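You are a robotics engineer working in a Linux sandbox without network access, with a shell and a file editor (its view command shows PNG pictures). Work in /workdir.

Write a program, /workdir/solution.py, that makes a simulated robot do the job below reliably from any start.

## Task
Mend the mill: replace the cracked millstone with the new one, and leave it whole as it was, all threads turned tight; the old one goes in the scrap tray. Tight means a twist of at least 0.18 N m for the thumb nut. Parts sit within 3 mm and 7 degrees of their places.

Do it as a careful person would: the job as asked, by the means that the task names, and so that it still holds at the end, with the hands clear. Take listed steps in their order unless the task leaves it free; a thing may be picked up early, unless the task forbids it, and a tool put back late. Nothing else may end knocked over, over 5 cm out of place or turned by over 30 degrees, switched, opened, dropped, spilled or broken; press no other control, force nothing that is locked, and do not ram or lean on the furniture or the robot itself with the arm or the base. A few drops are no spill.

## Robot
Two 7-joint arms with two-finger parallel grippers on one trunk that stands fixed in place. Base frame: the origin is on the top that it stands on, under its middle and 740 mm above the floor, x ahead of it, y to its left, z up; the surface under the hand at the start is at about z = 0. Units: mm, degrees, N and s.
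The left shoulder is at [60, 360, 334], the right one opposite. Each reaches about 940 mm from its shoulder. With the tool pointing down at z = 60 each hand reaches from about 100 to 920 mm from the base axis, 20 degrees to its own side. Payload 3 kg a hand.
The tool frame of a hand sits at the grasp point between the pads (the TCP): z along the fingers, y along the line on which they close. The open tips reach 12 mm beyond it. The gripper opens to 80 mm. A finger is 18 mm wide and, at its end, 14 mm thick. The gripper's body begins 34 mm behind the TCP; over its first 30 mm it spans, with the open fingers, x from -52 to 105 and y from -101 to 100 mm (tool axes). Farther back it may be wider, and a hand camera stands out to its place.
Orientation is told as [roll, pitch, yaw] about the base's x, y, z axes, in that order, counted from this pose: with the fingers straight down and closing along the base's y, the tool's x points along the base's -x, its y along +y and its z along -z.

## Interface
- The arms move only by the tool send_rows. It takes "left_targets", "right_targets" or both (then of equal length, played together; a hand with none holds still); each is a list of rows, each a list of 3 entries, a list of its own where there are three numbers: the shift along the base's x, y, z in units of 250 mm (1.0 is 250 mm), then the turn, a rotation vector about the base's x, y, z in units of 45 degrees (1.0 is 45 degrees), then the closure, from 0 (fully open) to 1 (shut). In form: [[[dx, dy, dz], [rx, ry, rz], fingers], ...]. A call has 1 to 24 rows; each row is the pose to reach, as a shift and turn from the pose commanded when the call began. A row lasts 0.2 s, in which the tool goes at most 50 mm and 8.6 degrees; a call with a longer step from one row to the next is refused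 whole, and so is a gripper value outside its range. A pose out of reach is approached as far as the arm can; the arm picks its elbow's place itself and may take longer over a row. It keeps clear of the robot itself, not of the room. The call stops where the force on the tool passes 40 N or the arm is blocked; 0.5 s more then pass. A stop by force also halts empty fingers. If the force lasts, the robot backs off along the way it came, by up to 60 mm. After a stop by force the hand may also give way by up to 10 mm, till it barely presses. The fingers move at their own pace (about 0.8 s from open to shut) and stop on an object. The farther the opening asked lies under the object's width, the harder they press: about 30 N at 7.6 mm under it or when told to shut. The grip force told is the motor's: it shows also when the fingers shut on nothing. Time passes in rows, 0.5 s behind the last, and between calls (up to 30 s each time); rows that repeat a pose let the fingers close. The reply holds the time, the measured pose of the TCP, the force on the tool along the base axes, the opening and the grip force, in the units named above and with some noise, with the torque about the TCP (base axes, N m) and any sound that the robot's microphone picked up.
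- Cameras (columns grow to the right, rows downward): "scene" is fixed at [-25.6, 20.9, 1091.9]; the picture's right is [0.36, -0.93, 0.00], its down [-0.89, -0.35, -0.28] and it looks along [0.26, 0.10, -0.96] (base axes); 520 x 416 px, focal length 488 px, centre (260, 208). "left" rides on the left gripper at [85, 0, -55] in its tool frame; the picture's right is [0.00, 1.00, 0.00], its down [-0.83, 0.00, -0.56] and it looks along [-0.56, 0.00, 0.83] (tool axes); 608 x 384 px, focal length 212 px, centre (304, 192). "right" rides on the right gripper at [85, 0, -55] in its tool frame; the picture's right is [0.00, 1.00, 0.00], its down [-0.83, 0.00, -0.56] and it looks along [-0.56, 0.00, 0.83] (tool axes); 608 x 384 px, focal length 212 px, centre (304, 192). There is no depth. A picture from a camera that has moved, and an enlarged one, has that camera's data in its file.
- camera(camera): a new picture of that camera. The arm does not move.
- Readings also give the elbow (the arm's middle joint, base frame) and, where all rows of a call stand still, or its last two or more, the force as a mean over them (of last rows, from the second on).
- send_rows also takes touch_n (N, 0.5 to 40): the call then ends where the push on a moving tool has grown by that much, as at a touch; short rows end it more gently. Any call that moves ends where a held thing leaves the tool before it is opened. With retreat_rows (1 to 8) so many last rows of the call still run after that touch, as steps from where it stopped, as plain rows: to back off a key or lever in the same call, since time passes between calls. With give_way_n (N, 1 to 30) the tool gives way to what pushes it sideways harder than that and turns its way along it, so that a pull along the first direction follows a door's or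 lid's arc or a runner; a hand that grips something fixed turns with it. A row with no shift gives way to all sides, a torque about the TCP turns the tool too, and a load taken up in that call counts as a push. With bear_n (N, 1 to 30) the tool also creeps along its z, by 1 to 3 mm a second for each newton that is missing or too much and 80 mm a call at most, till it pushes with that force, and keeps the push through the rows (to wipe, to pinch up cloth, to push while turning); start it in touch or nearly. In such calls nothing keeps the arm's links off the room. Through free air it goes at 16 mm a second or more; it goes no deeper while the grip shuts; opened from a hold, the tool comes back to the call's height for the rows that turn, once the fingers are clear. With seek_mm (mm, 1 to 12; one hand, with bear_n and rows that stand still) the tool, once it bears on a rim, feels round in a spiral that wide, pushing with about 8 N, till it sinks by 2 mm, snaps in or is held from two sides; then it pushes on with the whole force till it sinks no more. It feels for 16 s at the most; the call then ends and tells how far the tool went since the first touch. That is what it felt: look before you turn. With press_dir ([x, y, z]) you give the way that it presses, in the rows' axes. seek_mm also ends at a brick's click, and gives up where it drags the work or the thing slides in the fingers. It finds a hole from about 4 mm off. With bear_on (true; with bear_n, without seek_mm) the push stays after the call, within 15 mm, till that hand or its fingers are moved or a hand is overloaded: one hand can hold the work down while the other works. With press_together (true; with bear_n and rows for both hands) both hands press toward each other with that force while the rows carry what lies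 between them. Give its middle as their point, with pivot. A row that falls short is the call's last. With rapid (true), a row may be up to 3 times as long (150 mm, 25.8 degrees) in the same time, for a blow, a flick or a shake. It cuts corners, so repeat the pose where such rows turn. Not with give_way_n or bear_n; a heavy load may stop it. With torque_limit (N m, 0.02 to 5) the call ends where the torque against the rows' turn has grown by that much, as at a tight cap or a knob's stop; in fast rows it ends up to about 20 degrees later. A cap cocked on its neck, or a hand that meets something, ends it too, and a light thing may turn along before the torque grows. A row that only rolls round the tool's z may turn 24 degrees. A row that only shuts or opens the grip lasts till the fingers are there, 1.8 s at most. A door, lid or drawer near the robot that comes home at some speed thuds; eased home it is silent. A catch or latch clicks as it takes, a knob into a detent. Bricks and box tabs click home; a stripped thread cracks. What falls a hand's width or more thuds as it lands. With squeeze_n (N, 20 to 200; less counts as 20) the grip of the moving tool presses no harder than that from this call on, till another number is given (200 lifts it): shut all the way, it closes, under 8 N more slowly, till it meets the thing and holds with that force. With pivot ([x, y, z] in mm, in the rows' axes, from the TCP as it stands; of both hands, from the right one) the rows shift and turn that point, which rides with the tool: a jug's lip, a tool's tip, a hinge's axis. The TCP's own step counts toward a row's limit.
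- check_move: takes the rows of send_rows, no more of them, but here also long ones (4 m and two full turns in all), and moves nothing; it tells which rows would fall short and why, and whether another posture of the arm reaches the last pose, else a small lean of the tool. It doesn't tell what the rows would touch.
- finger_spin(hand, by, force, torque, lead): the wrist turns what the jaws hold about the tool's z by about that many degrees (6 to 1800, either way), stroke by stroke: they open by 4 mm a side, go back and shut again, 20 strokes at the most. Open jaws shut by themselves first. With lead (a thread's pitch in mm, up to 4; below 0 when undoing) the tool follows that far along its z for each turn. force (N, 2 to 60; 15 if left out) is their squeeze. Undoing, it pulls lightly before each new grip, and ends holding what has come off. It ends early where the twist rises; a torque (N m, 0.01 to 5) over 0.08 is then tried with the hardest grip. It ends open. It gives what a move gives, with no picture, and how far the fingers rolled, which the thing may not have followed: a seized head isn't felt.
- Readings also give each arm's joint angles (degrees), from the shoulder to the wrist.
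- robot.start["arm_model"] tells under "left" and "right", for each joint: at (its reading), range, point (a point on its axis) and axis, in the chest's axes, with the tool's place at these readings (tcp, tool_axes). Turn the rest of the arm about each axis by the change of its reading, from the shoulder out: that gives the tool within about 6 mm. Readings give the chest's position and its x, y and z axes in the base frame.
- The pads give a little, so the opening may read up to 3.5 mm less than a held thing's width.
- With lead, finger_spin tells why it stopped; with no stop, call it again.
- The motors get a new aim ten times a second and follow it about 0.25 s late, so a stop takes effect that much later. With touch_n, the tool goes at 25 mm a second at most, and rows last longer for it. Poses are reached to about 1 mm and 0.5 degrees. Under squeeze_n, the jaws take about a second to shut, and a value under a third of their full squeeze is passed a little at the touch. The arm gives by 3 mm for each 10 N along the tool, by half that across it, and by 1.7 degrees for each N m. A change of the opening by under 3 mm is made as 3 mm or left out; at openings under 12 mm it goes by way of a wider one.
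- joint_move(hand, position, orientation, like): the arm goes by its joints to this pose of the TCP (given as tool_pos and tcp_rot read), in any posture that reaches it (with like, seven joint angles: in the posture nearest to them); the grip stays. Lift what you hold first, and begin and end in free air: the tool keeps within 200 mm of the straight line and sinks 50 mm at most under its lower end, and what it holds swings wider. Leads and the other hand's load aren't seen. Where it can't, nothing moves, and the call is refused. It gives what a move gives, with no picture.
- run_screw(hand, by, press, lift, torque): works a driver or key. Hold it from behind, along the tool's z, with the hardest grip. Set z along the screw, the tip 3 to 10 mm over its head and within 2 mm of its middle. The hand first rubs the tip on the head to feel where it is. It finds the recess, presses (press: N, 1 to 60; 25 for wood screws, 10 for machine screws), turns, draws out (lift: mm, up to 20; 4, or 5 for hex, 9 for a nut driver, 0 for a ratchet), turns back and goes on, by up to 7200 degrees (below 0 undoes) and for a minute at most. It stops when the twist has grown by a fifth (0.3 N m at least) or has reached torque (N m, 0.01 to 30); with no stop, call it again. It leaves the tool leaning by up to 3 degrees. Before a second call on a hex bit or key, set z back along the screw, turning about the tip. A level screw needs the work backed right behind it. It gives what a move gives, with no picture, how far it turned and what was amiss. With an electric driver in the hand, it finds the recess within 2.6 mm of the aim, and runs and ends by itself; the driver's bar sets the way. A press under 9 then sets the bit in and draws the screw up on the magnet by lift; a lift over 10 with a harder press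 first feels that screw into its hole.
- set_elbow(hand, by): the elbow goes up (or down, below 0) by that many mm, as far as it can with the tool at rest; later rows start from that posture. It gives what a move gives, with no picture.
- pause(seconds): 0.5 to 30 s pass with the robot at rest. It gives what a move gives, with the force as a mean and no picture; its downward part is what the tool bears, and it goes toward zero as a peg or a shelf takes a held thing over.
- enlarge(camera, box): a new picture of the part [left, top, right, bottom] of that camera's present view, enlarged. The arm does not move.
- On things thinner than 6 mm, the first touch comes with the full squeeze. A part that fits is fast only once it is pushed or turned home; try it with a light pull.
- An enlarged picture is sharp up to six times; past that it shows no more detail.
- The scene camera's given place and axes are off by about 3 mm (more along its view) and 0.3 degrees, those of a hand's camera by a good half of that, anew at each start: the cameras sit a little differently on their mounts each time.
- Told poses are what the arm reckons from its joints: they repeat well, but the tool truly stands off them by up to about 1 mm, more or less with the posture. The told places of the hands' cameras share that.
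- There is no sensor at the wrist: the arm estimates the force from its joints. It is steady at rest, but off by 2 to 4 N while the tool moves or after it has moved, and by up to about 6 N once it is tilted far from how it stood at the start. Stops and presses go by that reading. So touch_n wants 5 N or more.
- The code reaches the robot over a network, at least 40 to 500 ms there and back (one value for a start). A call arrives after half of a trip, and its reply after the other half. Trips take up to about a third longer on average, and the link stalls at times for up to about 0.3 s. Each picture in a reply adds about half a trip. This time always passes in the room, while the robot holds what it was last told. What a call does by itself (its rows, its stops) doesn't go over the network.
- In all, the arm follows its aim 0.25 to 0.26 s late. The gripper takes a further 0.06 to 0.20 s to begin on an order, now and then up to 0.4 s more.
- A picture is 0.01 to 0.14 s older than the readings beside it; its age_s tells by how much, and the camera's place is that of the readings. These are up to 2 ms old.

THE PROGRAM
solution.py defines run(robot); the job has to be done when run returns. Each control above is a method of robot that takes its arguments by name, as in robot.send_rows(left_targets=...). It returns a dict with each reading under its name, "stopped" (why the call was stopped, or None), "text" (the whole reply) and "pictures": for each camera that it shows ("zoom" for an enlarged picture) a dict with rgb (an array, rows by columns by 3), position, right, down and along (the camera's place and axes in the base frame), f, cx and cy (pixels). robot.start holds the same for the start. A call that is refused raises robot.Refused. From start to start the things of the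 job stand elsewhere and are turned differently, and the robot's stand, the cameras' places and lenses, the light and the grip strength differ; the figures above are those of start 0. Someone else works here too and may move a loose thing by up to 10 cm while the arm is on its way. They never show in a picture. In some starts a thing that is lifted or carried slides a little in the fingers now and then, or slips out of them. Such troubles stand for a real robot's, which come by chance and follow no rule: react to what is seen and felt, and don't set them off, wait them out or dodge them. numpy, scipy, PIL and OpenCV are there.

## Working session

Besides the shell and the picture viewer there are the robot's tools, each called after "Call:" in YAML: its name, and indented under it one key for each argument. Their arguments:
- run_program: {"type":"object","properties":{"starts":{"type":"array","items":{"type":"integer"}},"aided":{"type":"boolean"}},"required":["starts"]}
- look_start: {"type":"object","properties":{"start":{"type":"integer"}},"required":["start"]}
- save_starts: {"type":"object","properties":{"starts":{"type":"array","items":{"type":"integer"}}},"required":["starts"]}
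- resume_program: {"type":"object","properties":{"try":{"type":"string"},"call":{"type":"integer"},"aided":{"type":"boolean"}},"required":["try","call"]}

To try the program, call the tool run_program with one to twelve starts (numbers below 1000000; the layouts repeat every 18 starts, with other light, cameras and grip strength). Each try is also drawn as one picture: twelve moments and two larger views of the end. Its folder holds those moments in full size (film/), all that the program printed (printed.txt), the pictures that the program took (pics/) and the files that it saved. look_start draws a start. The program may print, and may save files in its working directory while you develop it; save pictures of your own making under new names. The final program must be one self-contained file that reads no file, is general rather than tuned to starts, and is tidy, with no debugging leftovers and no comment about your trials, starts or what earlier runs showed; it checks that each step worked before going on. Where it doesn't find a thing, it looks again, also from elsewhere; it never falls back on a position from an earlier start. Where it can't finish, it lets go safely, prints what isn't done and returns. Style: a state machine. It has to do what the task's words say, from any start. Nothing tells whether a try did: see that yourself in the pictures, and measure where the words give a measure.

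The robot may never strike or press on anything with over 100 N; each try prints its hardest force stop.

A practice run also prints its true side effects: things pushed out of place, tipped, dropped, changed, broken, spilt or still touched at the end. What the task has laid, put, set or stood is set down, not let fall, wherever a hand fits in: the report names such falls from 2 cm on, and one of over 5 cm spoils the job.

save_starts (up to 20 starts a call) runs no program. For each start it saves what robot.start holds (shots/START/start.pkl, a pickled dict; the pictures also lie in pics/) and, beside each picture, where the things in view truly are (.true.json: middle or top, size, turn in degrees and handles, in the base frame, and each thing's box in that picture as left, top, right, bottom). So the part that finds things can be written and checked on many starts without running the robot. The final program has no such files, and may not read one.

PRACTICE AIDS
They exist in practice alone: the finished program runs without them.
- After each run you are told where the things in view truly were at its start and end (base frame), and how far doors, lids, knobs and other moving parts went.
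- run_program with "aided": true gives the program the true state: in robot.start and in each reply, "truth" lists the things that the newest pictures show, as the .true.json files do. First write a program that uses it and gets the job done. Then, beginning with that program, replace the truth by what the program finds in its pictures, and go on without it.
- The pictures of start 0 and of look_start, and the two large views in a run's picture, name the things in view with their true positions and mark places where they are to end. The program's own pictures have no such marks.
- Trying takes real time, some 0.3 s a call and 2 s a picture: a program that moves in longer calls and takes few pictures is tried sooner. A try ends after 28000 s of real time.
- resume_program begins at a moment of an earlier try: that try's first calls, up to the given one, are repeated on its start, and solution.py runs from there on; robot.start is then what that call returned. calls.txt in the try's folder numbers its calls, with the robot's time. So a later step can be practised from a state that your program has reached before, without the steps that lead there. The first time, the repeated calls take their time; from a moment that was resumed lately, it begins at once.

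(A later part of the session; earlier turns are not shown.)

```bash
cd /workdir && cat dev/lg.sh; grep -n -i -E "DROP|STATE|Trouble|hunt|find" runs/050_start98/log.txt | tail -70 | cut -c1-220
```

```text
#!/bin/sh
# usage: lg.sh run t0 t1 [grep -v pattern]
awk -v a=$2 -v b=$3 '{t=substr($0,2,6)+0; if (t>=a && t<=b) print}' /workdir/runs/$1/log.txt | grep -v -E "${4:-^$}" | sed -e 's/  */ /g' -e 's/truetilt/tt/' -e 's/stop send_rows stopped in//' -e 's/(right hand): //' -e 's/the force on the tool changed by as much as was asked; the commanded pose now l\?/touch/' -e 's/; the commanded pose is now t[a-z ]*//' -e 's/ [0-9.]*s$//' -e 's/\. / /g' -e 's/-0 /0 /g' -e 's/ 0 0 \]/]/g' -e 's/ millstone//' -e 's/runner stone/runner/' -e 's/thumb nut/nut/' | cut -c1-170
10:[  10.5 c 10 p  4]    hunt scrap tray 0.64 [352.3 -89.2   0.  103.8   0.   -0. ] ERR [-0.7 -1.2  0. ] yaw 0.8 truetilt 0 3.3s
14:[  10.5 c 11 p  5]    hunt new millstone 0.55 [157.3 189.8  -0.  -68.7  -0.  -58.6] ERR [-0.7 -3.2 -0. ] yaw -3.3 truetilt 0 1.4s
35:[ 121.0 c 65 p 10] DROP thumb nut [278.7 178.1 194.7 239.9  -0.4   0. ]
36:[ 123.3 c 67 p 10] TROUBLE the thumb nut slipped out of the fingers
45:[ 129.0 c 74 p 12]    hunt thumb nut 0.27 [668.4 -13.9  21.5 343.8 106.1   0. ] ERR [-15.6   7.1  18.5] yaw -0.2 truetilt 107 14.0s
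52:[ 148.0 c 78 p 14]    hunt thumb nut 0.25 [668.6 -15.6  21.  344.  104.8   0. ] ERR [-15.4   5.4  18. ] yaw -0.0 truetilt 107 12.9s
57:[ 163.5 c 81 p 15]    hunt thumb nut 0.00 None  10.3s
62:[ 178.1 c 84 p 16]    hunt thumb nut 0.00 None  8.5s
69:[ 190.5 c 88 p 18]    hunt thumb nut 0.21 [672.3 -18.1  15.3 343.5 106.9  -0. ] ERR [-11.7   2.9  12.3] yaw 0.5 truetilt 107 12.1s
75:[ 208.7 c 91 p 19]    hunt thumb nut 0.00 None  6.3s
```

```bash
cd /workdir && cat dev/rp.py; cat dev/mkresume.py; cat src/90_dev.py; cat src/96_slip.py; cat dev/t_hunt.py
```

```text
"""replay tools for runs made with 90_dev.py"""
import sys,os,glob,pickle,time,types,numpy as np,cv2
sys.path.insert(0,'/workdir/dev')
from util import load
from mont import mont
np.set_printoptions(precision=1,suppress=True,linewidth=200)
def loadsrc(*files):
    m=types.ModuleType('S'); sys.modules['S']=m
    exec(compile(''.join(open('/workdir/src/'+f).read() for f in files),'S','exec'),m.__dict__); return m
S=loadsrc('00_head.py','10_arm.py','20_room.py','25_sight.py')
TRUE = {'thumb nut': S.NUT, 'mill crank': S.CRANK, 'runner stone': S.RUNNER, 'cracked millstone': S.OLD, 'new millstone': S.NEW,'poppy seed mill': S.MILL, 'scrap tray': S.TRAY, 'leaflet': S.LEAFLET}
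def tpose(t):
    c = t.get('centre', t.get('top'))
    p = np.array([c[0], c[1], t.get('foot_top_z', [0])[0], t['yaw'], t.get('tilt', 0), 0.])
    a, n = np.radians(p[3]), t['name']
    if n == 'mill crank': p[:2] -= 39 * np.array([np.cos(a), np.sin(a)])
    if n == 'poppy seed mill': p[:2] += 12 * np.array([-np.sin(a), np.cos(a)])
    if 'size' in t and len(t['size']) == 3 and n != 'scrap tray': p[2] = c[2] - t['size'][2] / 2
    if n in ('scrap tray', 'leaflet', 'poppy seed mill'): p[2] = 0
    return p
class B:
    def __init__(s,y): s.shoulder=np.array([60,y,334.])
class Run:
    def __init__(s,d):
        s.d=d if '/' in d else '/workdir/runs/'+d
        D=pickle.load(open(s.d+'/dev.pkl','rb')); s.P,s.states=D['pics'],D['states']
        s.files=sorted((f for f in glob.glob(s.d+'/pics/*.png') if not os.path.basename(f).startswith('000_')),key=lambda f:int(os.path.basename(f).split('_')[0]))
        s.files=s.files[len(s.files)-len(s.P):]
    def arm(s,p):
        l=s.P[p-1]; return types.SimpleNamespace(pose=l['pose'],turned=l['turned'],width=l['width'],held=l['held'],grip=l["grip"] and (S.Grip if len(l["grip"])==6 else S.Pinch)(*l["grip"]),hand='right')
    def view(s,p,mount=None):
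        pic=load(s.files[p-1]); v=S.View(pic,s.arm(p),s.P[p-1]['mount'] if mount is None else mount); v.rgb=pic['rgb']; return v
    def truth(s,p):
        T={}
        for l in s.P[:p]:
            for t in l['truth'] or []:
                if t['name'] in TRUE and ('centre' in t or TRUE[t['name']] not in T): T[TRUE[t['name']]]=tpose(t)
        return T
    def matcher(s,p):
        room=S.Room([B(-360),B(360)]); room.poses=dict(s.P[p-1]['room']); room.table=s.P[p-1]["table"]; room.handled=s.P[p-1].get("handled",set(S.PARTS)); return S.Matcher(room)
def draw(v,m,name,pose,col=(255,0,255),im=None,k=1):
    if im is None: im=cv2.resize(np.ascontiguousarray(v.rgb[...,::-1]),None,fx=k,fy=k)
    for _,marks in m.sightings(name,[v],pose):
        for q in (v.project(S.place(marks.points,pose))+.5)*k-.5: cv2.circle(im,tuple(int(round(x)) for x in q),1,col,-1)
    return im
def crop(v,P,size=400,m=12,gamma=.75):
    q=v.project(P); lo=q.min(0)-m; hi=q.max(0)+m; c=(lo+hi)/2; r=(hi-lo).max()/2; s=size/2/r
    M=np.array([[s,0,size/2-s*c[0]],[0,s,size/2-s*c[1]]]); im=cv2.warpAffine(np.ascontiguousarray(v.rgb[:,:,::-1]),M,(size,size),flags=cv2.INTER_CUBIC)
    return (255*(im/255.)**gamma).astype(np.uint8),(lambda P:(v.project(P)-c)*s+size/2)
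def dots(im,q,col=(255,255,0),r=1):
    for x,y in q:
        if abs(x)<1e4 and abs(y)<1e4: cv2.circle(im,(int(x*16),int(y*16)),int(16*r),col,-1,cv2.LINE_AA,4)
def over(v,m,name,pose,size=400,text='',margin=25):
    im,pr=crop(v,S.place(S.SHAPES[name].hull,pose),size,margin)
    for _,marks in m.sightings(name,[v],pose): dots(im,pr(S.place(marks.points,pose)))
    cv2.putText(im,text,(4,14),0,.5,(255,255,255),1); return im
class Refused(Exception): pass
def job_at(d,k,SS=None):
    """a Job without a robot, in the state k of a run"""
    SS=SS or loadsrc('00_head.py','10_arm.py','20_room.py','25_sight.py','40_job.py')
    st=Run(d).states[k]; start=pickle.load(open('/workdir/shots/0/start.pkl','rb'))
    robot=types.SimpleNamespace(start=start,Refused=Refused,check_move=lambda **k:{})
    job=SS.Job(robot); r=job.room; r.poses=dict(st['room']); r.table=st['table']; r.crank_turn=st['crank_turn']
    a=job.arm; a.aim=a.pose=st['aim']; a.aim_turned=a.turned=SS.rotation(a.aim); a.held=st['held']; a.grip=st['grip'] and SS.Grip(*st['grip']); a.opening=st['opening']; a.width=a.grip.width if a.grip else a.opening
    for n,v in st['job'].items(): setattr(job,n,v)
    job.spins=st['spins']; return SS,job
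"""mkresume.py run call [state] [extra files]: build a solution.py that goes on from the state that began at that call"""
import sys,pickle,subprocess,re
import numpy as np
d,call=sys.argv[1],int(sys.argv[2])
D=pickle.load(open(f'/workdir/runs/{d}/dev.pkl','rb'))
S=[s for s in D['states'] if s['call']<=call]; st=[s for s in S if s['call']==S[-1]['call']][0]
print(st['state'],st['call'],st['job'],list(st['room']),list(st['lost']))
st['handled']=[p for p in D['pics'] if p['call']<=call][-1]['handled']
name=sys.argv[3] if len(sys.argv)>3 else st['state']
open('/workdir/src/91_resume.py','w').write(open('/workdir/src/resume.py').read()+f'''
ST = pickle.loads({pickle.dumps(st)!r})
_run = run


def run(robot):
    patch(robot)
    _run(robot)


def hook(job):
    r, a = job.room, job.arm
    r.poses, r.table, r.crank_turn, r.handled, job.eye.mount = dict(ST['room']), ST['table'], ST['crank_turn'], set(ST['handled']), ST['mount']
    a.held, a.grip, a.opening = ST['held'], ST['grip'] and (Grip if len(ST['grip']) == 6 else Pinch)(*ST['grip']), ST['opening']
    for n, v in ST['job'].items():
        setattr(job, n, v)
    job.spins, job.lost, job.way_out = ST['spins'], ST['lost'], ST['way_out']
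    job.MOST_STEPS = 90

    def first():
        job.eye.picture()
        return getattr(job, {name!r})
    job.clear_left_arm = first
''')
subprocess.run(['/workdir/build.sh',*'00_head.py 10_arm.py 20_room.py 25_sight.py 40_job.py 90_dev.py 91_resume.py'.split(),*sys.argv[4:]])


# ================= development wrapper (not part of the final program)
import pickle, time, traceback, sys
np.set_printoptions(precision=1, suppress=True, linewidth=200)
TRUE = {'thumb nut': NUT, 'mill crank': CRANK, 'runner stone': RUNNER, 'cracked millstone': OLD, 'new millstone': NEW,
        'poppy seed mill': MILL, 'scrap tray': TRAY, 'leaflet': LEAFLET}
DEV = dict(t=0., calls=0, truth={}, pics=[], job=None, states=[], short=[])
LOG = open('log.txt', 'w')


def log(*a):
    print(f"[{DEV['t']:6.1f} c{DEV['calls']:3d} p{len(DEV['pics']):3d}]", *a, file=LOG, flush=True)


def tpose(t):
    c = t.get('centre', t.get('top'))
    p = np.array([c[0], c[1], t.get('foot_top_z', [0])[0], t['yaw'], t.get('tilt', 0), 0.])
    a, n = np.radians(p[3]), t['name']
    if n == 'mill crank': p[:2] -= 39 * np.array([np.cos(a), np.sin(a)])
    if n == 'poppy seed mill': p[:2] += 12 * np.array([-np.sin(a), np.cos(a)])
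    if 'size' in t and len(t['size']) == 3 and n != 'scrap tray': p[2] = c[2] - t['size'][2] / 2
    if n in ('scrap tray', 'leaflet', 'poppy seed mill'): p[2] = 0
    return p


def miss(name, pose):
    if name not in DEV['truth'] or pose is None:
        return ''
    t = DEV['truth'][name]
    period = {TRAY: 180, NUT: 1, CRANK: 360, MILL: 360, LEAFLET: 360}.get(name, 90)
    return f"ERR {(pose - t)[:3]} yaw {wrap(heading(pose) - t[3], period):.1f} truetilt {t[4]:.0f}"


class Proxy:
    def __init__(self, robot):
        self.r, self.start, self.Refused = robot, robot.start, robot.Refused
        self.take(robot.start)

    def take(self, reply):
        DEV['t'] = reply.get('time', DEV['t'])
        for t in reply.get('truth') or []:
            if t['name'] in TRUE and ('centre' in t or TRUE[t['name']] not in DEV['truth']):
                DEV['truth'][TRUE[t['name']]] = tpose(t)

    def __getattr__(self, name):
        def call(**k):
            DEV['calls'] += 1
            try:
                reply = getattr(self.r, name)(**k)
            except self.Refused as e:
                log('   REFUSED', name, str(e)[:200])
                raise
            self.take(reply)
            if DEV['job'] and DEV['job'].room.table is not None and 'right_elbow' in reply:
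                table = DEV['job'].room.table
                side = -np.sign(local(np.zeros(3), table)[1])
                gap = TABLE_HALF[1] - side * local(np.array(reply['right_elbow']), table)[1]
                if gap < DEV.get('gap', 1e3) - 10 or gap < 110:
                    DEV['gap'] = min(gap, DEV.get('gap', 1e3))
                    log('   elbow gap', round(gap), np.array(reply['right_elbow']), np.array(reply['right_joint angles']))
            if reply.get('stopped'):
                log('   stop', name, reply['stopped'][:110], np.array(reply.get('right_tool_pos', [])), reply.get('right_width'))
            if 'seek_mm' in k or name == 'finger_spin':
                log('   text', [l for l in reply['text'].split('\n') if not l.startswith(('left_', 'right_', 'chest', 'truth', 'time'))][:4])
            if name in ('camera', 'enlarge'):
                job = DEV['job']
                DEV['pics'].append(dict(truth=reply.get('truth'), pose=job.arm.pose, turned=job.arm.turned, width=job.arm.width, held=job.arm.held,
                                        grip=job.arm.grip and tuple(job.arm.grip), handled=set(job.room.handled), room=dict(job.room.poses), table=job.room.table, mount=job.eye.mount, call=DEV['calls'], kind=name))
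            return reply
        return call


def spy(cls, name, after):
    plain = getattr(cls, name)

    @functools.wraps(plain)
    def wrapped(self, *a, **k):
        t = time.process_time()
        out = plain(self, *a, **k)
        after(self, a, out, time.process_time() - t)
        return out
    setattr(cls, name, wrapped)


spy(Eye, 'check', lambda s, a, o, t: log(f'   check {a[0]} {o.score:.2f}', o.pose, miss(a[0], o.pose), f'{t:.1f}s'))
spy(Matcher, 'identify', lambda s, a, o, t: log(f'   identify {a[0]} {o.score:.2f}', o.pose, miss(a[0], o.pose), f'{t:.1f}s'))
spy(Eye, 'hunt', lambda s, a, o, t: log(f'   hunt {a[0]} {o.score:.2f}', o.pose, miss(a[0], o.pose), f'{t:.1f}s'))
spy(Matcher, 'sweep', lambda s, a, o, t: log(f'   sweep {a[0]}', [round(float(f.score), 2) for f in o], o and o[0].pose, o and miss(a[0], o[0].pose), f'{t:.1f}s'))
spy(Matcher, 'in_fingers', lambda s, a, o, t: log(f'   in_fingers {a[0]} {o.score:.2f}', np.array(a[2]), '->', np.array(Grip.of(a[3], o.pose, a[2].width)), miss(a[0], o.pose), f'{t:.1f}s'))
spy(Matcher, 'calibrate', lambda s, a, o, t: log('   calibrate', o[0], np.round(o[1] * 10) / 10, miss(MILL, o[0]), f'{t:.1f}s'))
spy(Matcher, 'table', lambda s, a, o, t: log(f'   table {o.score:.2f}', o.pose, f'{t:.1f}s'))
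spy(Job, 'try_travel', lambda s, a, o, t: log(f'   travel of {len(a[0])}', a[2:], o and f'cost {o.cost:.0f} {o.poses[-1]} {type(o.grip).__name__}', f'{t:.1f}s'))
spy(Job, 'stroke_range', lambda s, a, o, t: log('   strokes', np.array(o), f'{t:.1f}s'))
spy(Job, 'comes_off', lambda s, a, o, t: log('   comes off', o, s.risen()))


def trace(name):
    plain = getattr(Job, name)

    @functools.wraps(plain)
    def wrapped(self):
        if name != 'decide':
            log(name.upper(), self.part, 'fitting' * bool(self.fitting))
        DEV['states'].append(dict(state=name, call=DEV['calls'], room=dict(self.room.poses), table=self.room.table, crank_turn=self.room.crank_turn, mount=self.eye.mount,
                                  held=self.arm.held, grip=self.arm.grip and tuple(self.arm.grip), aim=self.arm.aim, opening=self.arm.opening,
                                  job={k: getattr(self, k) for k in ('part', 'fitting', 'studied', 'tight')}, plan=self.grip and tuple(self.grip),
                                  way_out=list(self.way_out), spins=dict(self.spins), lost=dict(self.lost)))
        try:
            return plain(self)
        except Trouble as e:
            log('TROUBLE', e)
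            DEV['short'].append(f"{DEV['t']:.0f}:{name}:{e}")
            raise
        except Exception as e:
            log('BUG', traceback.format_exc())
            DEV['short'].insert(0, f"BUG {DEV['t']:.0f}:{name}:{e}")
            raise
    setattr(Job, name, wrapped)


for _n in STATES if 'STATES' in globals() else 'clear_left_arm survey study_mill search decide approach lift slide push_in set_aside scrap fit unscrew screw_on inspect recover finish'.split():
    trace(_n)


def run(robot):
    job = DEV['job'] = Job(Proxy(robot))
    if 'hook' in globals():
        hook(job)
    try:
        job.run()
    except Exception:
        log(traceback.format_exc())
        print(traceback.format_exc()[-700:])
    finally:
        pickle.dump({k: DEV[k] for k in ('pics', 'states')}, open('dev.pkl', 'wb'))
        log('END done', job.done)
        print('done', job.done, f"t={DEV['t']:.0f}", 'pics', len(DEV['pics']), 'gap', round(DEV.get('gap', 0)), [x[:40] for x in DEV['short'][:6]])


def hook(job):
    rng = np.random.default_rng(int(job.robot.start['pictures']['scene']['rgb'].sum()) + SEED)
    carries = sorted(rng.permutation(8)[:DROPS])
    plan = {int(k): float(rng.uniform(15, 420)) for k in carries}
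    log('PLAN', plan)
    job.MOST_STEPS = 130
    arm, state = job.arm, dict(n=-1, way=0., held=None, seen=set())
    plain, lift = arm.send, job.lift

    def counted():
        key = (job.part, job.part in job.room.stack())
        state['n'] = -1
        if key not in state['seen']:
            state['seen'].add(key)
            state['n'] = {(NUT, True): 0, (CRANK, True): 1, (RUNNER, True): 2, (OLD, True): 3, (NEW, False): 4, (RUNNER, False): 5, (CRANK, False): 6, (NUT, False): 7}.get(key, -1)
        state['way'] = 0.
        return lift()
    job.lift = counted

    def send(poses, **options):
        if arm.held and state['n'] in plan and not options:
            run = state['way'] + np.cumsum(length(np.diff(np.vstack([arm.aim, poses])[:, :3], axis=0)))
            state['way'] = run[-1]
            if run[-1] > plan[state['n']]:
                k = int(np.argmax(run > plan.pop(state['n'])))
                plain(poses[:k + 1])
                log('DROP', arm.held, arm.pose)
                print('drop', arm.held, np.round(arm.pose[:3]), end='; ')
                arm.jaws(arm.width + 20)
                arm.jaws(0)
        return plain(poses, **options)
    arm.send = send


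SEED, DROPS = 3, 3
from rp import *
import re
# stage 1 on whole views, stage 2 on the zooms that followed
def centre_true(r,p,n):
    for l in r.P[:p][::-1]:
        for t in l['truth'] or []:
            if TRUE.get(t['name'])==n and 'centre' in t: return np.array(t['centre']),t.get('tilt',0)
for spec in sys.argv[1:]:
    d,lo,hi=spec.split(':'); r=Run(d); L=open(r.d+'/log.txt').read().split('\n'); done=set()
    for l in L:
        g=re.match(r'\[.*p *(\d+)\]    (sweep|check) (\D*?) [\[\-0]',l)
        if not g or not int(lo)<=int(g[1])<=int(hi) or g[1] in done or g[3] not in S.PARTS: continue
        p,n=int(g[1]),g[3]; m=r.matcher(p); v=r.view(p); sh=S.SHAPES[n]; c,tt=centre_true(r,p,n); t=time.time()
        if n not in m.room.handled or n in m.room.poses: continue
        done.add(g[1])
        if r.P[p-1]['kind']=='camera':
            out=[]
            for groups in m.ways_to_lie(n,m.spots(n,[v])):
                out.append(' '.join(f"{'*'*int(S.length(sh.centre(f.pose)-c)<.7*sh.radius)}{f.score:.2f}" for f in m.sweep(n,[v],groups,6,360)[:3]))
            print(d[4:],p,n[:6],'WHOLE vis',int(v.shows(c[None])[0]),f'tt{tt:.0f}',' | '.join(out),f'{time.time()-t:.0f}s',flush=True)
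        elif g[2]=='check':
            pose=np.array(re.findall(r'\[([^\]c]*)\]',l)[0].split(),float); f=m.identify(n,v,pose); e=S.length(sh.centre(f.pose)-c)
            if f.score>.27 or S.length(sh.centre(pose)-c)<.7*sh.radius: print('   ',p,'old',re.search(r' (-?\d\.\d\d) ',l)[1],f'new {f.score:.2f} err {e:.0f} tilt {abs(S.wrap(f.pose[4])):.0f}/{tt:.0f} {time.time()-t:.0f}s',flush=True)
```

```bash
cd /workdir/dev && ./lg.sh 050_start98 118 400; ./lg.sh 050_start97 0 1300 'travel|check|sweep|identify' | head -150
```

```text
[ 118.3 c 63 p 10] in_fingers nut 0.43 [ 0 0 17 99.3 0 30 ] -> [ 0.2 0.3 17.6 99.3 -1.4 30 ] ERR [ 0.6 0.7 0 ] yaw -0.1 tt 0
[ 118.3 c 63 p 10] SET_ASIDE nut fitting
[ 121.0 c 65 p 10] DROP nut [278.7 178.1 194.7 239.9 -0.4 0 ]
[ 123.3 c 67 p 10] TROUBLE the nut slipped out of the fingers
[ 123.3 c 67 p 10] RECOVER nut fitting
[ 125.8 c 70 p 10] SEARCH nut 
[ 129.0 c 72 p 10] travel of 229 () cost -2 [247.5 154.4 250 217.9 34 0 ] NoneType
[ 129.0 c 73 p 11] sweep nut [0.06] [260.5 198.4 127.7 0] ERR [-423.5 219.4 124.7] yaw 0.0 tt 107
[ 129.0 c 73 p 11] sweep nut [0.29, 0.29, 0.29, 0.28, 0.23, 0.16] [677.9 -18.4 14.2 342.6 107.7 0 ] ERR [-6.1 2.6 11.2] yaw -0.4 tt 107
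[ 129.0 c 74 p 12] sweep nut [0.26, 0.23, 0.23, 0.22, 0.2, 0.2, 0.18, 0.18, 0.18, 0.16, 0.15, 0.15, 0.13, 0.11, 0.1, 0.1, 0.1, 0.1, 0.1, 0.0] [669.4 -14.3 20.6 343.4 105.
[ 129.0 c 74 p 12] identify nut 0.27 [668.4 -13.9 21.5 343.8 106.1 0 ] ERR [-15.6 7.1 18.5] yaw -0.2 tt 107
[ 129.0 c 74 p 12] sweep nut [0.02, 0.0, 0.0, 0.0, 0.0, 0.0] [370.5 374.7 9.9 96.6 65.6 0 ] ERR [-313.5 395.7 6.9] yaw -0.4 tt 107
[ 129.0 c 74 p 12] hunt nut 0.27 [668.4 -13.9 21.5 343.8 106.1 0 ] ERR [-15.6 7.1 18.5] yaw -0.2 tt 107
[ 148.0 c 76 p 12] travel of 237 () cost 33 [212.1 126 250 100.4 34 0 ] NoneType
[ 148.0 c 77 p 13] sweep nut [0.09] [257.5 197.5 126.4 0] ERR [-426.5 218.5 123.4] yaw 0.0 tt 107
[ 148.0 c 77 p 13] sweep nut [0.25, 0.23, 0.23, 0.19, 0.0, 0.0] [697.8 -23.3 12.6 167.2 81.7 0 ] ERR [13.8 -2.3 9.6] yaw 0.2 tt 107
[ 148.0 c 78 p 14] sweep nut [0.25, 0.25, 0.22, 0.21, 0.2, 0.18, 0.18, 0.17, 0.16, 0.14, 0.12, 0.12, 0.11, 0.11, 0.11, 0.1, 0.1, 0.1, 0.09, 0.08] [668.6 -15.6 21 344 104.
[ 148.0 c 78 p 14] identify nut 0.25 [668.6 -15.6 21 344 104.8 0 ] ERR [-15.4 5.4 18 ] yaw -0.0 tt 107
[ 148.0 c 78 p 14] sweep nut [0.0, 0.0, 0.0, 0.0, 0.0, 0.0] [220.3 250.4 68.5 285.2 111.3 0 ] ERR [-463.7 271.4 65.5] yaw 0.2 tt 107
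[ 148.0 c 78 p 14] hunt nut 0.25 [668.6 -15.6 21 344 104.8 0 ] ERR [-15.4 5.4 18 ] yaw -0.0 tt 107
[ 163.5 c 80 p 14] travel of 269 () cost -1 [449.8 223.2 250 143 34 0 ] NoneType
[ 163.5 c 81 p 15] sweep nut [0.0] [261.7 201.2 134.5 0] ERR [-422.3 222.2 131.5] yaw 0.0 tt 107
[ 163.5 c 81 p 15] sweep nut [0.11, 0.07, 0.07, 0.05, 0.0, 0.0] [697.8 -23.9 9.6 166.6 72.6 0 ] ERR [13.8 -2.9 6.6] yaw -0.4 tt 107
[ 163.5 c 81 p 15] sweep nut [0.0, 0.0, 0.0, 0.0, 0.0, 0.0] [419.7 -50.8 14 194.3 68 0 ] ERR [-264.3 -29.8 11 ] yaw 0.3 tt 107
[ 163.5 c 81 p 15] hunt nut 0.00 None
[ 178.1 c 83 p 15] travel of 215 () cost 40 [ 63.1 102.8 250 33.9 34 0 ] NoneType
[ 178.1 c 84 p 16] sweep nut [] [] []
[ 178.1 c 84 p 16] sweep nut [0.05, 0.03, 0.01, 0.0, 0.0, 0.0] [ 74.3 -44.3 9.6 269.4 66.1 0 ] ERR [-609.7 -23.3 6.6] yaw 0.4 tt 107
[ 178.1 c 84 p 16] sweep nut [0.06, 0.0, 0.0, 0.0, 0.0, 0.0] [381.6 -70.2 18.1 14.1 43.8 0 ] ERR [-302.4 -49.2 15.1] yaw 0.1 tt 107
[ 178.1 c 84 p 16] hunt nut 0.00 None
[ 190.5 c 86 p 16] travel of 175 () cost -2 [ 504.8 -148.9 250 53.1 34 0 ] NoneType
[ 190.5 c 87 p 17] sweep nut [] [] []
[ 190.5 c 87 p 17] sweep nut [0.18, 0.16, 0.13, 0.08, 0.0, 0.0] [691.5 -19.7 8.6 203.5 54.2 0 ] ERR [7.5 1.3 5.6] yaw -0.5 tt 107
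[ 190.5 c 88 p 18] sweep nut [0.21, 0.21, 0.16, 0.16, 0.15, 0.15, 0.15, 0.12, 0.12, 0.12, 0.1, 0.09, 0.09, 0.07, 0.07, 0.07, 0.07, 0.07, 0.07, 0.06] [672.3 -18.1 15.3 343
[ 190.5 c 88 p 18] identify nut 0.21 [672.3 -18.1 15.3 343.5 106.9 0 ] ERR [-11.7 2.9 12.3] yaw 0.5 tt 107
[ 190.5 c 88 p 18] sweep nut [0.03, 0.0, 0.0, 0.0, 0.0, 0.0] [ 353 -141.6 13.5 197.8 69.3 0 ] ERR [-331 -120.6 10.5] yaw -0.2 tt 107
[ 190.5 c 88 p 18] hunt nut 0.21 [672.3 -18.1 15.3 343.5 106.9 0 ] ERR [-11.7 2.9 12.3] yaw 0.5 tt 107
[ 190.5 c 88 p 18] travel of 50 () None
[ 208.7 c 90 p 18] travel of 270 () cost 42 [400.9 446.3 250 215.8 34 0 ] NoneType
[ 208.7 c 91 p 19] sweep nut [] [] []
[ 208.7 c 91 p 19] sweep nut [0.0, 0.0, 0.0, 0.0, 0.0, 0.0] [421.5 97 9.6 342.4 68.4 0 ] ERR [-262.5 118 6.6] yaw 0.4 tt 107
[ 208.7 c 91 p 19] sweep nut [0.0, 0.0, 0.0, 0.0, 0.0, 0.0] [404.6 680.4 9.9 176.2 77.1 0 ] ERR [-279.4 701.4 6.9] yaw 0.2 tt 107
[ 208.7 c 91 p 19] hunt nut 0.00 None
[ 208.7 c 91 p 19] travel of 270 () None
[ 208.7 c 91 p 19] FINISH nut 
[ 208.7 c 91 p 19] RECOVER nut 
[ 217.4 c 94 p 19] RECOVER nut 
[ 219.6 c 97 p 19] END done False
[ 0.0 c 0 p 0] PLAN {2: 118.04275828645815, 4: 346.1546663760284, 7: 183.40938149447388}
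[ 0.0 c 0 p 0] CLEAR_LEFT_ARM None 
[ 8.8 c 5 p 1] SURVEY None 
[ 13.0 c 9 p 3] table 0.37 [301.9 50.5 0 89.9]
[ 13.0 c 10 p 4] hunt scrap tray 0.60 [ 267 -128 0 63.8] ERR [-1 0 -0.] yaw -0.2 tt 0
[ 13.0 c 11 p 5] hunt new 0.56 [379.6 184.9 0 -12.4 0 -9.9] ERR [-1.4 -0.1 0 ] yaw -0.3 tt 0
[ 13.0 c 11 p 5] STUDY_MILL None 
[ 38.3 c 13 p 5] elbow gap 635 [ 91.9 -294.8 652.1] [ 27 -2.2 31.9 139.9 1.6 41.9 79.1]
[ 42.5 c 16 p 6] elbow gap 552 [ 174.8 -231.9 611.9] [ 32.5 18.7 34.1 113.8 -21.8 85.4 -11.9]
[ 45.8 c 20 p 8] calibrate [308.8 49.8 0 -89.6] [0 0.7 -0.1 0 0.2 -0.2] ERR [-1.2 -0.2 0 ] yaw 0.4 tt 0
[ 45.8 c 20 p 8] APPROACH nut 
[ 53.0 c 25 p 9] UNSCREW nut fitting
[ 53.0 c 27 p 9] strokes [-36.3 243.7]
[ 124.2 c 60 p 9] comes off True 7.400000000000006
[ 124.2 c 60 p 9] LIFT nut fitting
[ 126.3 c 63 p 10] in_fingers nut 0.41 [ 0 0 17 110.4 0 30 ] -> [ -1.1 0.1 17.4 110.5 -1 30 ] ERR [0 0.5 0.3] yaw 0.1 tt 0
[ 126.3 c 63 p 10] SET_ASIDE nut fitting
[ 130.7 c 65 p 10] elbow gap 493 [ 233.2 -292.2 603 ] [ 10.5 20.9 25.6 136.8 -19.2 26.2 -126.7]
[ 131.7 c 66 p 10] elbow gap 463 [ 263.8 -278 576.1] [ 14.4 28.3 20.3 134.8 -25.5 21.2 -122.1]
[ 133.5 c 67 p 10] elbow gap 452 [ 274.2 -271.8 564.9] [ 16 31 18.4 133.8 -27.5 19.4 -120.6]
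[ 133.5 c 67 p 10]  row 6 touch [447.6 -49.9 17 ] 28.9
[ 135.4 c 70 p 11] APPROACH crank fitting
[ 142.9 c 75 p 12] LIFT crank fitting
[ 145.8 c 78 p 13] in_fingers crank 0.47 [ 0 0 14.5 -180 0 30 ] -> [ -0.5 -0.5 15.6 -179.9 3.6 30 ] ERR [-1 2.3 1.2] yaw -0.1 tt 3
[ 145.8 c 78 p 13] SET_ASIDE crank fitting
[ 152.9 c 82 p 13]  row 7 touch [126.3 130.3 13.9] 29.2
[ 154.9 c 85 p 14] APPROACH runner fitting
[ 162.2 c 91 p 15] LIFT runner fitting
[ 165.6 c 94 p 16] in_fingers runner 0.56 [ 0 0 54 -180 0 14.] -> [ -1.1 -0.9 55.3 179.5 -0.1 14 ] ERR [-1.3 0.6 -0.9] yaw -0.8 tt 0
[ 165.6 c 94 p 16] SET_ASIDE runner fitting
[ 168.4 c 96 p 16] DROP runner [329 27.5 239.6 89.8 -0.1 0 ]
[ 170.6 c 98 p 16] TROUBLE the runner slipped out of the fingers
[ 170.6 c 98 p 16] RECOVER runner fitting
[ 172.8 c101 p 16] SEARCH runner 
[ 176.5 c108 p 20] hunt runner 0.13 [ 254.3 -121 46.2 219.4 121.3 -18.4] ERR [ -91.7 -129 -6.3] yaw -22.0 tt 90
[ 218.9 c113 p 23] hunt runner 0.11 [388.2 182.5 24.7 205.6 12.3 42.4] ERR [ 42.2 174.5 -27.8] yaw 25.0 tt 90
[ 253.0 c118 p 26] hunt runner 0.13 [365.1 74.1 109.9 171.7 154.1 10.8] ERR [19.1 66.1 57.4] yaw -40.5 tt 90
[ 284.2 c122 p 28] hunt runner 0.27 [376.4 15.2 32.7 309.7 77.1 25.8] ERR [ 30.4 7.2 -19.8] yaw 22.4 tt 90
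[ 311.8 c127 p 31] hunt runner 0.20 [ 577.3 -645.3 45.7 284.8 141.1 2.4] ERR [ 231.3 -653.3 -6.8] yaw -25.8 tt 90
[ 338.9 c132 p 34] hunt runner 0.00 None
[ 372.6 c142 p 36] hunt runner 0.15 [ 44.6 -40.5 52.7 272.7 163.2 5.4] ERR [-301.4 -48.5 0.2] yaw -34.9 tt 90
[ 372.6 c142 p 36] APPROACH cracked 
[ 395.4 c148 p 37]  row 3 touch [311.2 49.4 105.8] 80.0
[ 395.4 c148 p 37] TROUBLE the fingers did not get down to the cracked
[ 395.4 c148 p 37] RECOVER cracked fitting
[ 397.9 c151 p 37] APPROACH cracked 
[ 402.5 c156 p 38]  row 3 the force on the tool passed its limit at 40 N (the readings are from after the [310.6 49.9 120.1] 80.0
[ 402.5 c156 p 38] TROUBLE the right hand did not get through: stopped in row 3 the force on the tool passed its limit at 40 N (the readings are from after the stop)
[ 402.5 c156 p 38] RECOVER cracked fitting
[ 404.7 c159 p 38] APPROACH cracked 
[ 408.5 c163 p 39]  row 3 the force on the tool passed its limit at 40 N (the readings are from after the [310.2 52.3 117.9] 79.8
[ 408.5 c163 p 39] TROUBLE the right hand did not get through: stopped in row 3 the force on the tool passed its limit at 40 N (the readings are from after the stop)
[ 408.5 c163 p 39] RECOVER cracked fitting
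[ 410.9 c166 p 39] APPROACH cracked 
[ 416.1 c171 p 40]  row 5 touch [309 53.8 96.2] 80.0
[ 416.1 c171 p 40] TROUBLE the fingers did not get down to the cracked
[ 416.1 c171 p 40] RECOVER cracked fitting
[ 418.7 c174 p 40] APPROACH cracked 
[ 424.2 c179 p 41] LIFT cracked fitting
[ 429.4 c183 p 42] in_fingers cracked 0.49 [ 2.8 0 16.5 150.4 45 58 ] -> [ 0.8 -0.7 18.4 150.1 45.6 58 ] ERR [-1.8 0.2 -1.9] yaw -0.0 tt 1
[ 429.4 c183 p 42] SCRAP cracked fitting
[ 439.9 c189 p 43]  row 7 touch [ 264.5 -129 26.8] 56.6
[ 442.3 c193 p 45] APPROACH new fitting
[ 451.0 c199 p 47] LIFT new fitting
[ 455.0 c202 p 48] in_fingers new 0.41 [ 2.8 0 16.5 -124.1 45 58 ] -> [ 2.4 -0.8 20.3 -122.4 45.3 58 ] ERR [-1.2 -0.1 -2.7] yaw -0.6 tt 0
[ 455.0 c202 p 48] FIT new fitting
[ 458.2 c205 p 49] in_fingers new 0.40 [ 2.4 0 20.3 -122.4 45.3 58 ] -> [ 2 -0.9 20 -121.8 45.2 58 ] ERR [-1.5 -0.5 -2.4] yaw -0.1 tt 1
[ 459.3 c206 p 49] DROP new [306.9 52.1 182.1 122.1 45.4 0 ]
[ 461.8 c208 p 49] TROUBLE the new slipped out of the fingers
[ 461.8 c208 p 49] RECOVER new fitting
[ 463.7 c211 p 49] SEARCH new 
[ 466.0 c215 p 51] hunt new 0.55 [307.6 49.5 66.9 95.7 10.5 -5.5] ERR [-1.4 -1.5 -2.1] yaw 0.2 tt 11
[ 466.0 c215 p 51] APPROACH new 
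[ 475.6 c220 p 52] LIFT new fitting
[ 480.0 c223 p 53] in_fingers new 0.41 [ 2.2 -0.2 17 -30.2 33.3 58 ] -> [ 1.9 -0.4 17.4 -30.5 33.3 58 ] ERR [-0.1 -1.6 -1.5] yaw -0.6 tt 11
[ 480.0 c223 p 53] SET_ASIDE new 
[ 488.2 c227 p 53] elbow gap 436 [ 290.1 -299.1 556.9] [ 6.9 33.1 23.4 129.3 -72.8 48.5 -27.2]
[ 488.2 c227 p 53]  row 7 touch [ 501.2 -162.9 16 ] 56.8
[ 491.2 c231 p 54] APPROACH new 
[ 496.4 c237 p 56] LIFT new fitting
[ 500.4 c240 p 57] in_fingers new 0.40 [ 2.8 0 16.5 -33.8 45 58 ] -> [ 2.3 -0.7 19.5 -32.2 45.3 58 ] ERR [-1.6 0.3 -2.8] yaw -0.4 tt 0
[ 500.4 c240 p 57] FIT new fitting
[ 504.0 c243 p 58] in_fingers new 0.40 [ 2.3 0 19.5 -32.2 45.3 58 ] -> [ 2.3 -1.1 19.4 -32.2 44.2 58 ] ERR [-1.1 0.6 -1.9] yaw -0.7 tt 0
[ 510.7 c247 p 58]  row 4 touch [307.6 52.6 118.4] 56.6
[ 510.7 c248 p 59] in_fingers new 0.45 [ 2.3 0 19.4 -32.2 44.2 58 ] -> [ 1.2 -0.8 18.4 -33.4 31.4 58 ] ERR [-0.3 -1.3 -1.2] yaw -0.8 tt 13
[ 515.9 c249 p 59]  row 2 it sank and bears again, or is held from two sides[306.7 52.8 109.7] 56.6
[ 515.9 c249 p 59] text ["right joints allow a turn about the tool's z of: [140.0, -200.0]", 'the right tool went since the first touch: [-1.2, 0.6, -6.8]', 'stops so far
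[ 516.9 c250 p 59]  row 2 touch [306.7 53.7 109.5] 56.6
[ 516.9 c251 p 60] in_fingers new 0.39 [ 1.2 0 18.4 -33.4 31.4 58 ] -> [ -0.6 -0.2 18.4 -33.8 18.6 58 ] ERR [ 1.2 -3.7 -0.8] yaw -4.0 tt 30
[ 521.8 c252 p 60]  row 2 it sank and bears again, or is held from two sides[305 54.2 95.1] 56.6
[ 521.8 c252 p 60] text ["right joints allow a turn about the tool's z of: [140.0, -200.0]", 'the right tool went since the first touch: [-0.4, 0.0, -10.5]', 'stops so fa
[ 523.1 c253 p 60]  row 4 touch [305.3 54 93.7] 56.6
[ 523.1 c254 p 61] in_fingers new 0.43 [ -0.6 0 18.4 -33.8 18.6 58 ] -> [ -0.6 -0.6 17.8 -34 17.6 58 ] ERR [ 0.4 -1.9 -0.8] yaw -2.7 tt 24
[ 529.4 c255 p 61]  row 2 it sank and bears again, or is held from two sides[305.1 53.5 93.7] 56.6
[ 529.4 c255 p 61] text ["right joints allow a turn about the tool's z of: [140.0, -200.0]", 'the right tool went since the first touch: [-0.1, -1.0, 0.3]', 'stops so far
[ 530.5 c256 p 61]  row 3 touch [306 54 93.2] 56.6
[ 530.5 c257 p 62] in_fingers new 0.44 [ -0.6 0 17.8 -34 17.6 58 ] -> [ -0.7 -0.8 17.9 -34.1 17.6 58 ] ERR [ 0.4 -2 -0.9] yaw -2.6 tt 20
[ 540.2 c258 p 62]  row 2 it sank and bears again, or is held from two sides[306.2 54.9 86.1] 56.6
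[ 540.2 c258 p 62] text ["right joints allow a turn about the tool's z of: [140.0, -200.0]", 'the right tool went since the first touch: [0.3, 0.0, -6.4]', 'stops so far:
[ 540.2 c258 p 62] TROUBLE the new does not go home
[ 540.2 c258 p 62] RECOVER new fitting
[ 542.0 c260 p 62] SET_ASIDE new 
[ 550.6 c264 p 62]  row 7 touch [ 503.1 -166 16.5] 56.6
[ 552.8 c269 p 65] hunt new 0.42 [ 502.7 -167 0 -1.5 0 1.3] ERR [-1.3] yaw 4.8 tt 0
[ 552.8 c269 p 65] STUDY_MILL new 
[ 570.8 c278 p 68] calibrate [308.6 49.9 0 -91] [-0.5 0.7 -0.1 0.1 0.1 -0.3] ERR [-1.4 -0.1 0 ] yaw -1.0 tt 0
[ 570.8 c278 p 68] APPROACH new 
[ 575.0 c283 p 71] hunt new 0.40 [ 502.7 -166.8 0 0 0 -5.4] ERR [-1.3 0.2 0 ] yaw -0.4 tt 0
[ 582.6 c286 p 72] LIFT new fitting
[ 586.6 c289 p 73] in_fingers new 0.32 [ 2.8 0 16.5 -75.5 45 58 ] -> [ 2.2 -0.4 18.6 -74.6 44.9 58 ] ERR [-1.5 -0.1 -1.7] yaw 0.1 tt 0
[ 586.6 c289 p 73] FIT new fitting
[ 590.2 c292 p 74] in_fingers new 0.32 [ 2.2 0 18.6 -74.6 44.9 58 ] -> [ 2.1 -0.4 18.1 -74.4 44.4 58 ] ERR [-1.8 -0.4 -1.1] yaw 0.2 tt 0
[ 596.2 c295 p 74]  row 4 touch [305.9 50.3 116.8] 56.6
[ 596.2 c296 p 75] in_fingers new 0.26 [ 2.1 0 18.1 -74.4 44.4 58 ] -> [ 3.2 0 20.7 -77 38.7 58 ] ERR [ 0.9 -0.2 -4.5] yaw 0.7 tt 19
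[ 604.7 c297 p 75]  row 2 it sank and bears again, or is held from two sides[306.1 54 94.2] 56.6
[ 604.7 c297 p 75] text ["right joints allow a turn about the tool's z of: [150.0, -170.0]", 'the right tool went since the first touch: [-0.5, 3.1, -20.4]', 'stops so fa
[ 605.8 c298 p 75]  row 2 touch [306.1 53.9 94.2] 56.6
[ 605.8 c299 p 76] in_fingers new 0.16 [ 2.1 0 18.1 -74.4 44.4 58 ] -> [ 3.7 -0.3 20.3 -75.5 44.2 58 ] ERR [-0.5 -0.5 -5.1] yaw 1.9 tt 26
[ 614.6 c300 p 76]  row 2 it sank and bears again, or is held from two sides[306.1 53.8 93.8] 56.6
[ 614.6 c300 p 76] text ["right joints allow a turn about the tool's z of: [150.0, -170.0]", 'the right tool went since the first touch: [0.1, -0.2, -0.3]', 'stops so far
[ 615.6 c301 p 76]  row 2 touch [306.2 53.9 93.8] 56.6
[ 615.6 c302 p 77] in_fingers new 0.17 [ 2.1 0 18.1 -74.4 44.4 58 ] -> [ 3.6 -0.2 20.7 -75.3 41.9 58 ] ERR [ 0.2 -0.7 -4.8] yaw 2.0 tt 24
[ 622.0 c303 p 77]  row 2 it sank and bears again, or is held from two sides[304.9 49.8 93.9] 56.6
[ 622.0 c303 p 77] text ["right joints allow a turn about the tool's z of: [150.0, -180.0]", 'the right tool went since the first touch: [-1.0, -4.2, 0.4]', 'stops so far
[ 623.0 c304 p 77]  row 2 touch [304.9 50.1 93.9] 56.6
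[ 623.0 c305 p 78] in_fingers new 0.19 [ 2.1 0 18.1 -74.4 44.4 58 ] -> [ 4.1 -0.2 20.2 -76.5 44.1 58 ] ERR [-0.2 -0.5 -5.3] yaw 0.8 tt 25
[ 631.6 c306 p 78]  row 2 it sank and bears again, or is held from two sides[305.9 52.3 93.5] 56.6
[ 631.6 c306 p 78] text ["right joints allow a turn about the tool's z of: [150.0, -170.0]", 'the right tool went since the first touch: [0.9, 2.2, -0.4]', 'stops so far:
[ 631.6 c306 p 78] TROUBLE the new does not go home
[ 631.6 c306 p 78] RECOVER new 
[ 633.5 c308 p 78] SET_ASIDE new 
[ 641.5 c313 p 78]  row 5 touch [ 500 -164.6 25.5] 56.6
[ 643.3 c318 p 81] hunt new 0.40 [ 506 -167.4 0 -18.5 0 -0.8] ERR [-1 -0.4 0 ] yaw -0.4 tt 0
[ 643.3 c319 p 82] STUDY_MILL new 
[ 662.4 c328 p 85] calibrate [308.8 49.9 0 -90.8] [-0.5 0.5 -0.2 0 0.1 -0.1] ERR [-1.2 -0.1 0 ] yaw -0.8 tt 0
[ 662.4 c328 p 85] APPROACH new 
[ 666.7 c333 p 88] hunt new 0.42 [ 505.9 -167.5 0 -18.5 0 0.1] ERR [-1.1 -0.5 0 ] yaw 0.6 tt 0
[ 674.4 c336 p 89] LIFT new fitting
[ 678.4 c339 p 90] in_fingers new 0.32 [ 2.8 0 16.5 -100.3 45 58 ] -> [ 2.5 -0.5 19 -99.1 46 58 ] ERR [-0.9 -0.6 -2.2] yaw -0.3 tt 0
[ 678.4 c339 p 90] FIT new fitting
[ 684.4 c342 p 91] in_fingers new 0.53 [ 2.5 0 19 -99.1 46 58 ] -> [ 3.1 0.3 22.5 -100.3 47.3 58 ] ERR [-0.5 -0.1 -0.7] yaw 0.7 tt 3
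[ 684.4 c342 p 91] SET_ASIDE new 
[ 689.7 c344 p 91] elbow gap 411 [ 315.8 -286.9 523 ] [ 11 40.4 15.9 99.4 -11 89.4 4.2]
[ 690.7 c345 p 91] elbow gap 395 [ 331.8 -281.9 497 ] [ 11.8 45.9 14.9 97.8 -12.1 85.6 4.7]
[ 692.6 c346 p 91]  row 7 touch [ 506.4 -163.4 21.5] 56.4
[ 695.6 c350 p 92] APPROACH new 
[ 700.9 c356 p 94] LIFT new fitting
[ 704.8 c359 p 95] in_fingers new 0.47 [ 2.8 0 16.5 -102.2 45 58 ] -> [ 3.1 0 17.6 -101.3 44.3 58 ] ERR [-1.2 0.8 -1.7] yaw 0.5 tt 0
[ 704.8 c359 p 95] FIT new fitting
[ 708.5 c362 p 96] in_fingers new 0.52 [ 3.1 0 17.6 -101.3 44.3 58 ] -> [ 3.4 0.1 17.1 -101.5 43.7 58 ] ERR [-0.7 0.7 -1.2] yaw -0.2 tt 1
```

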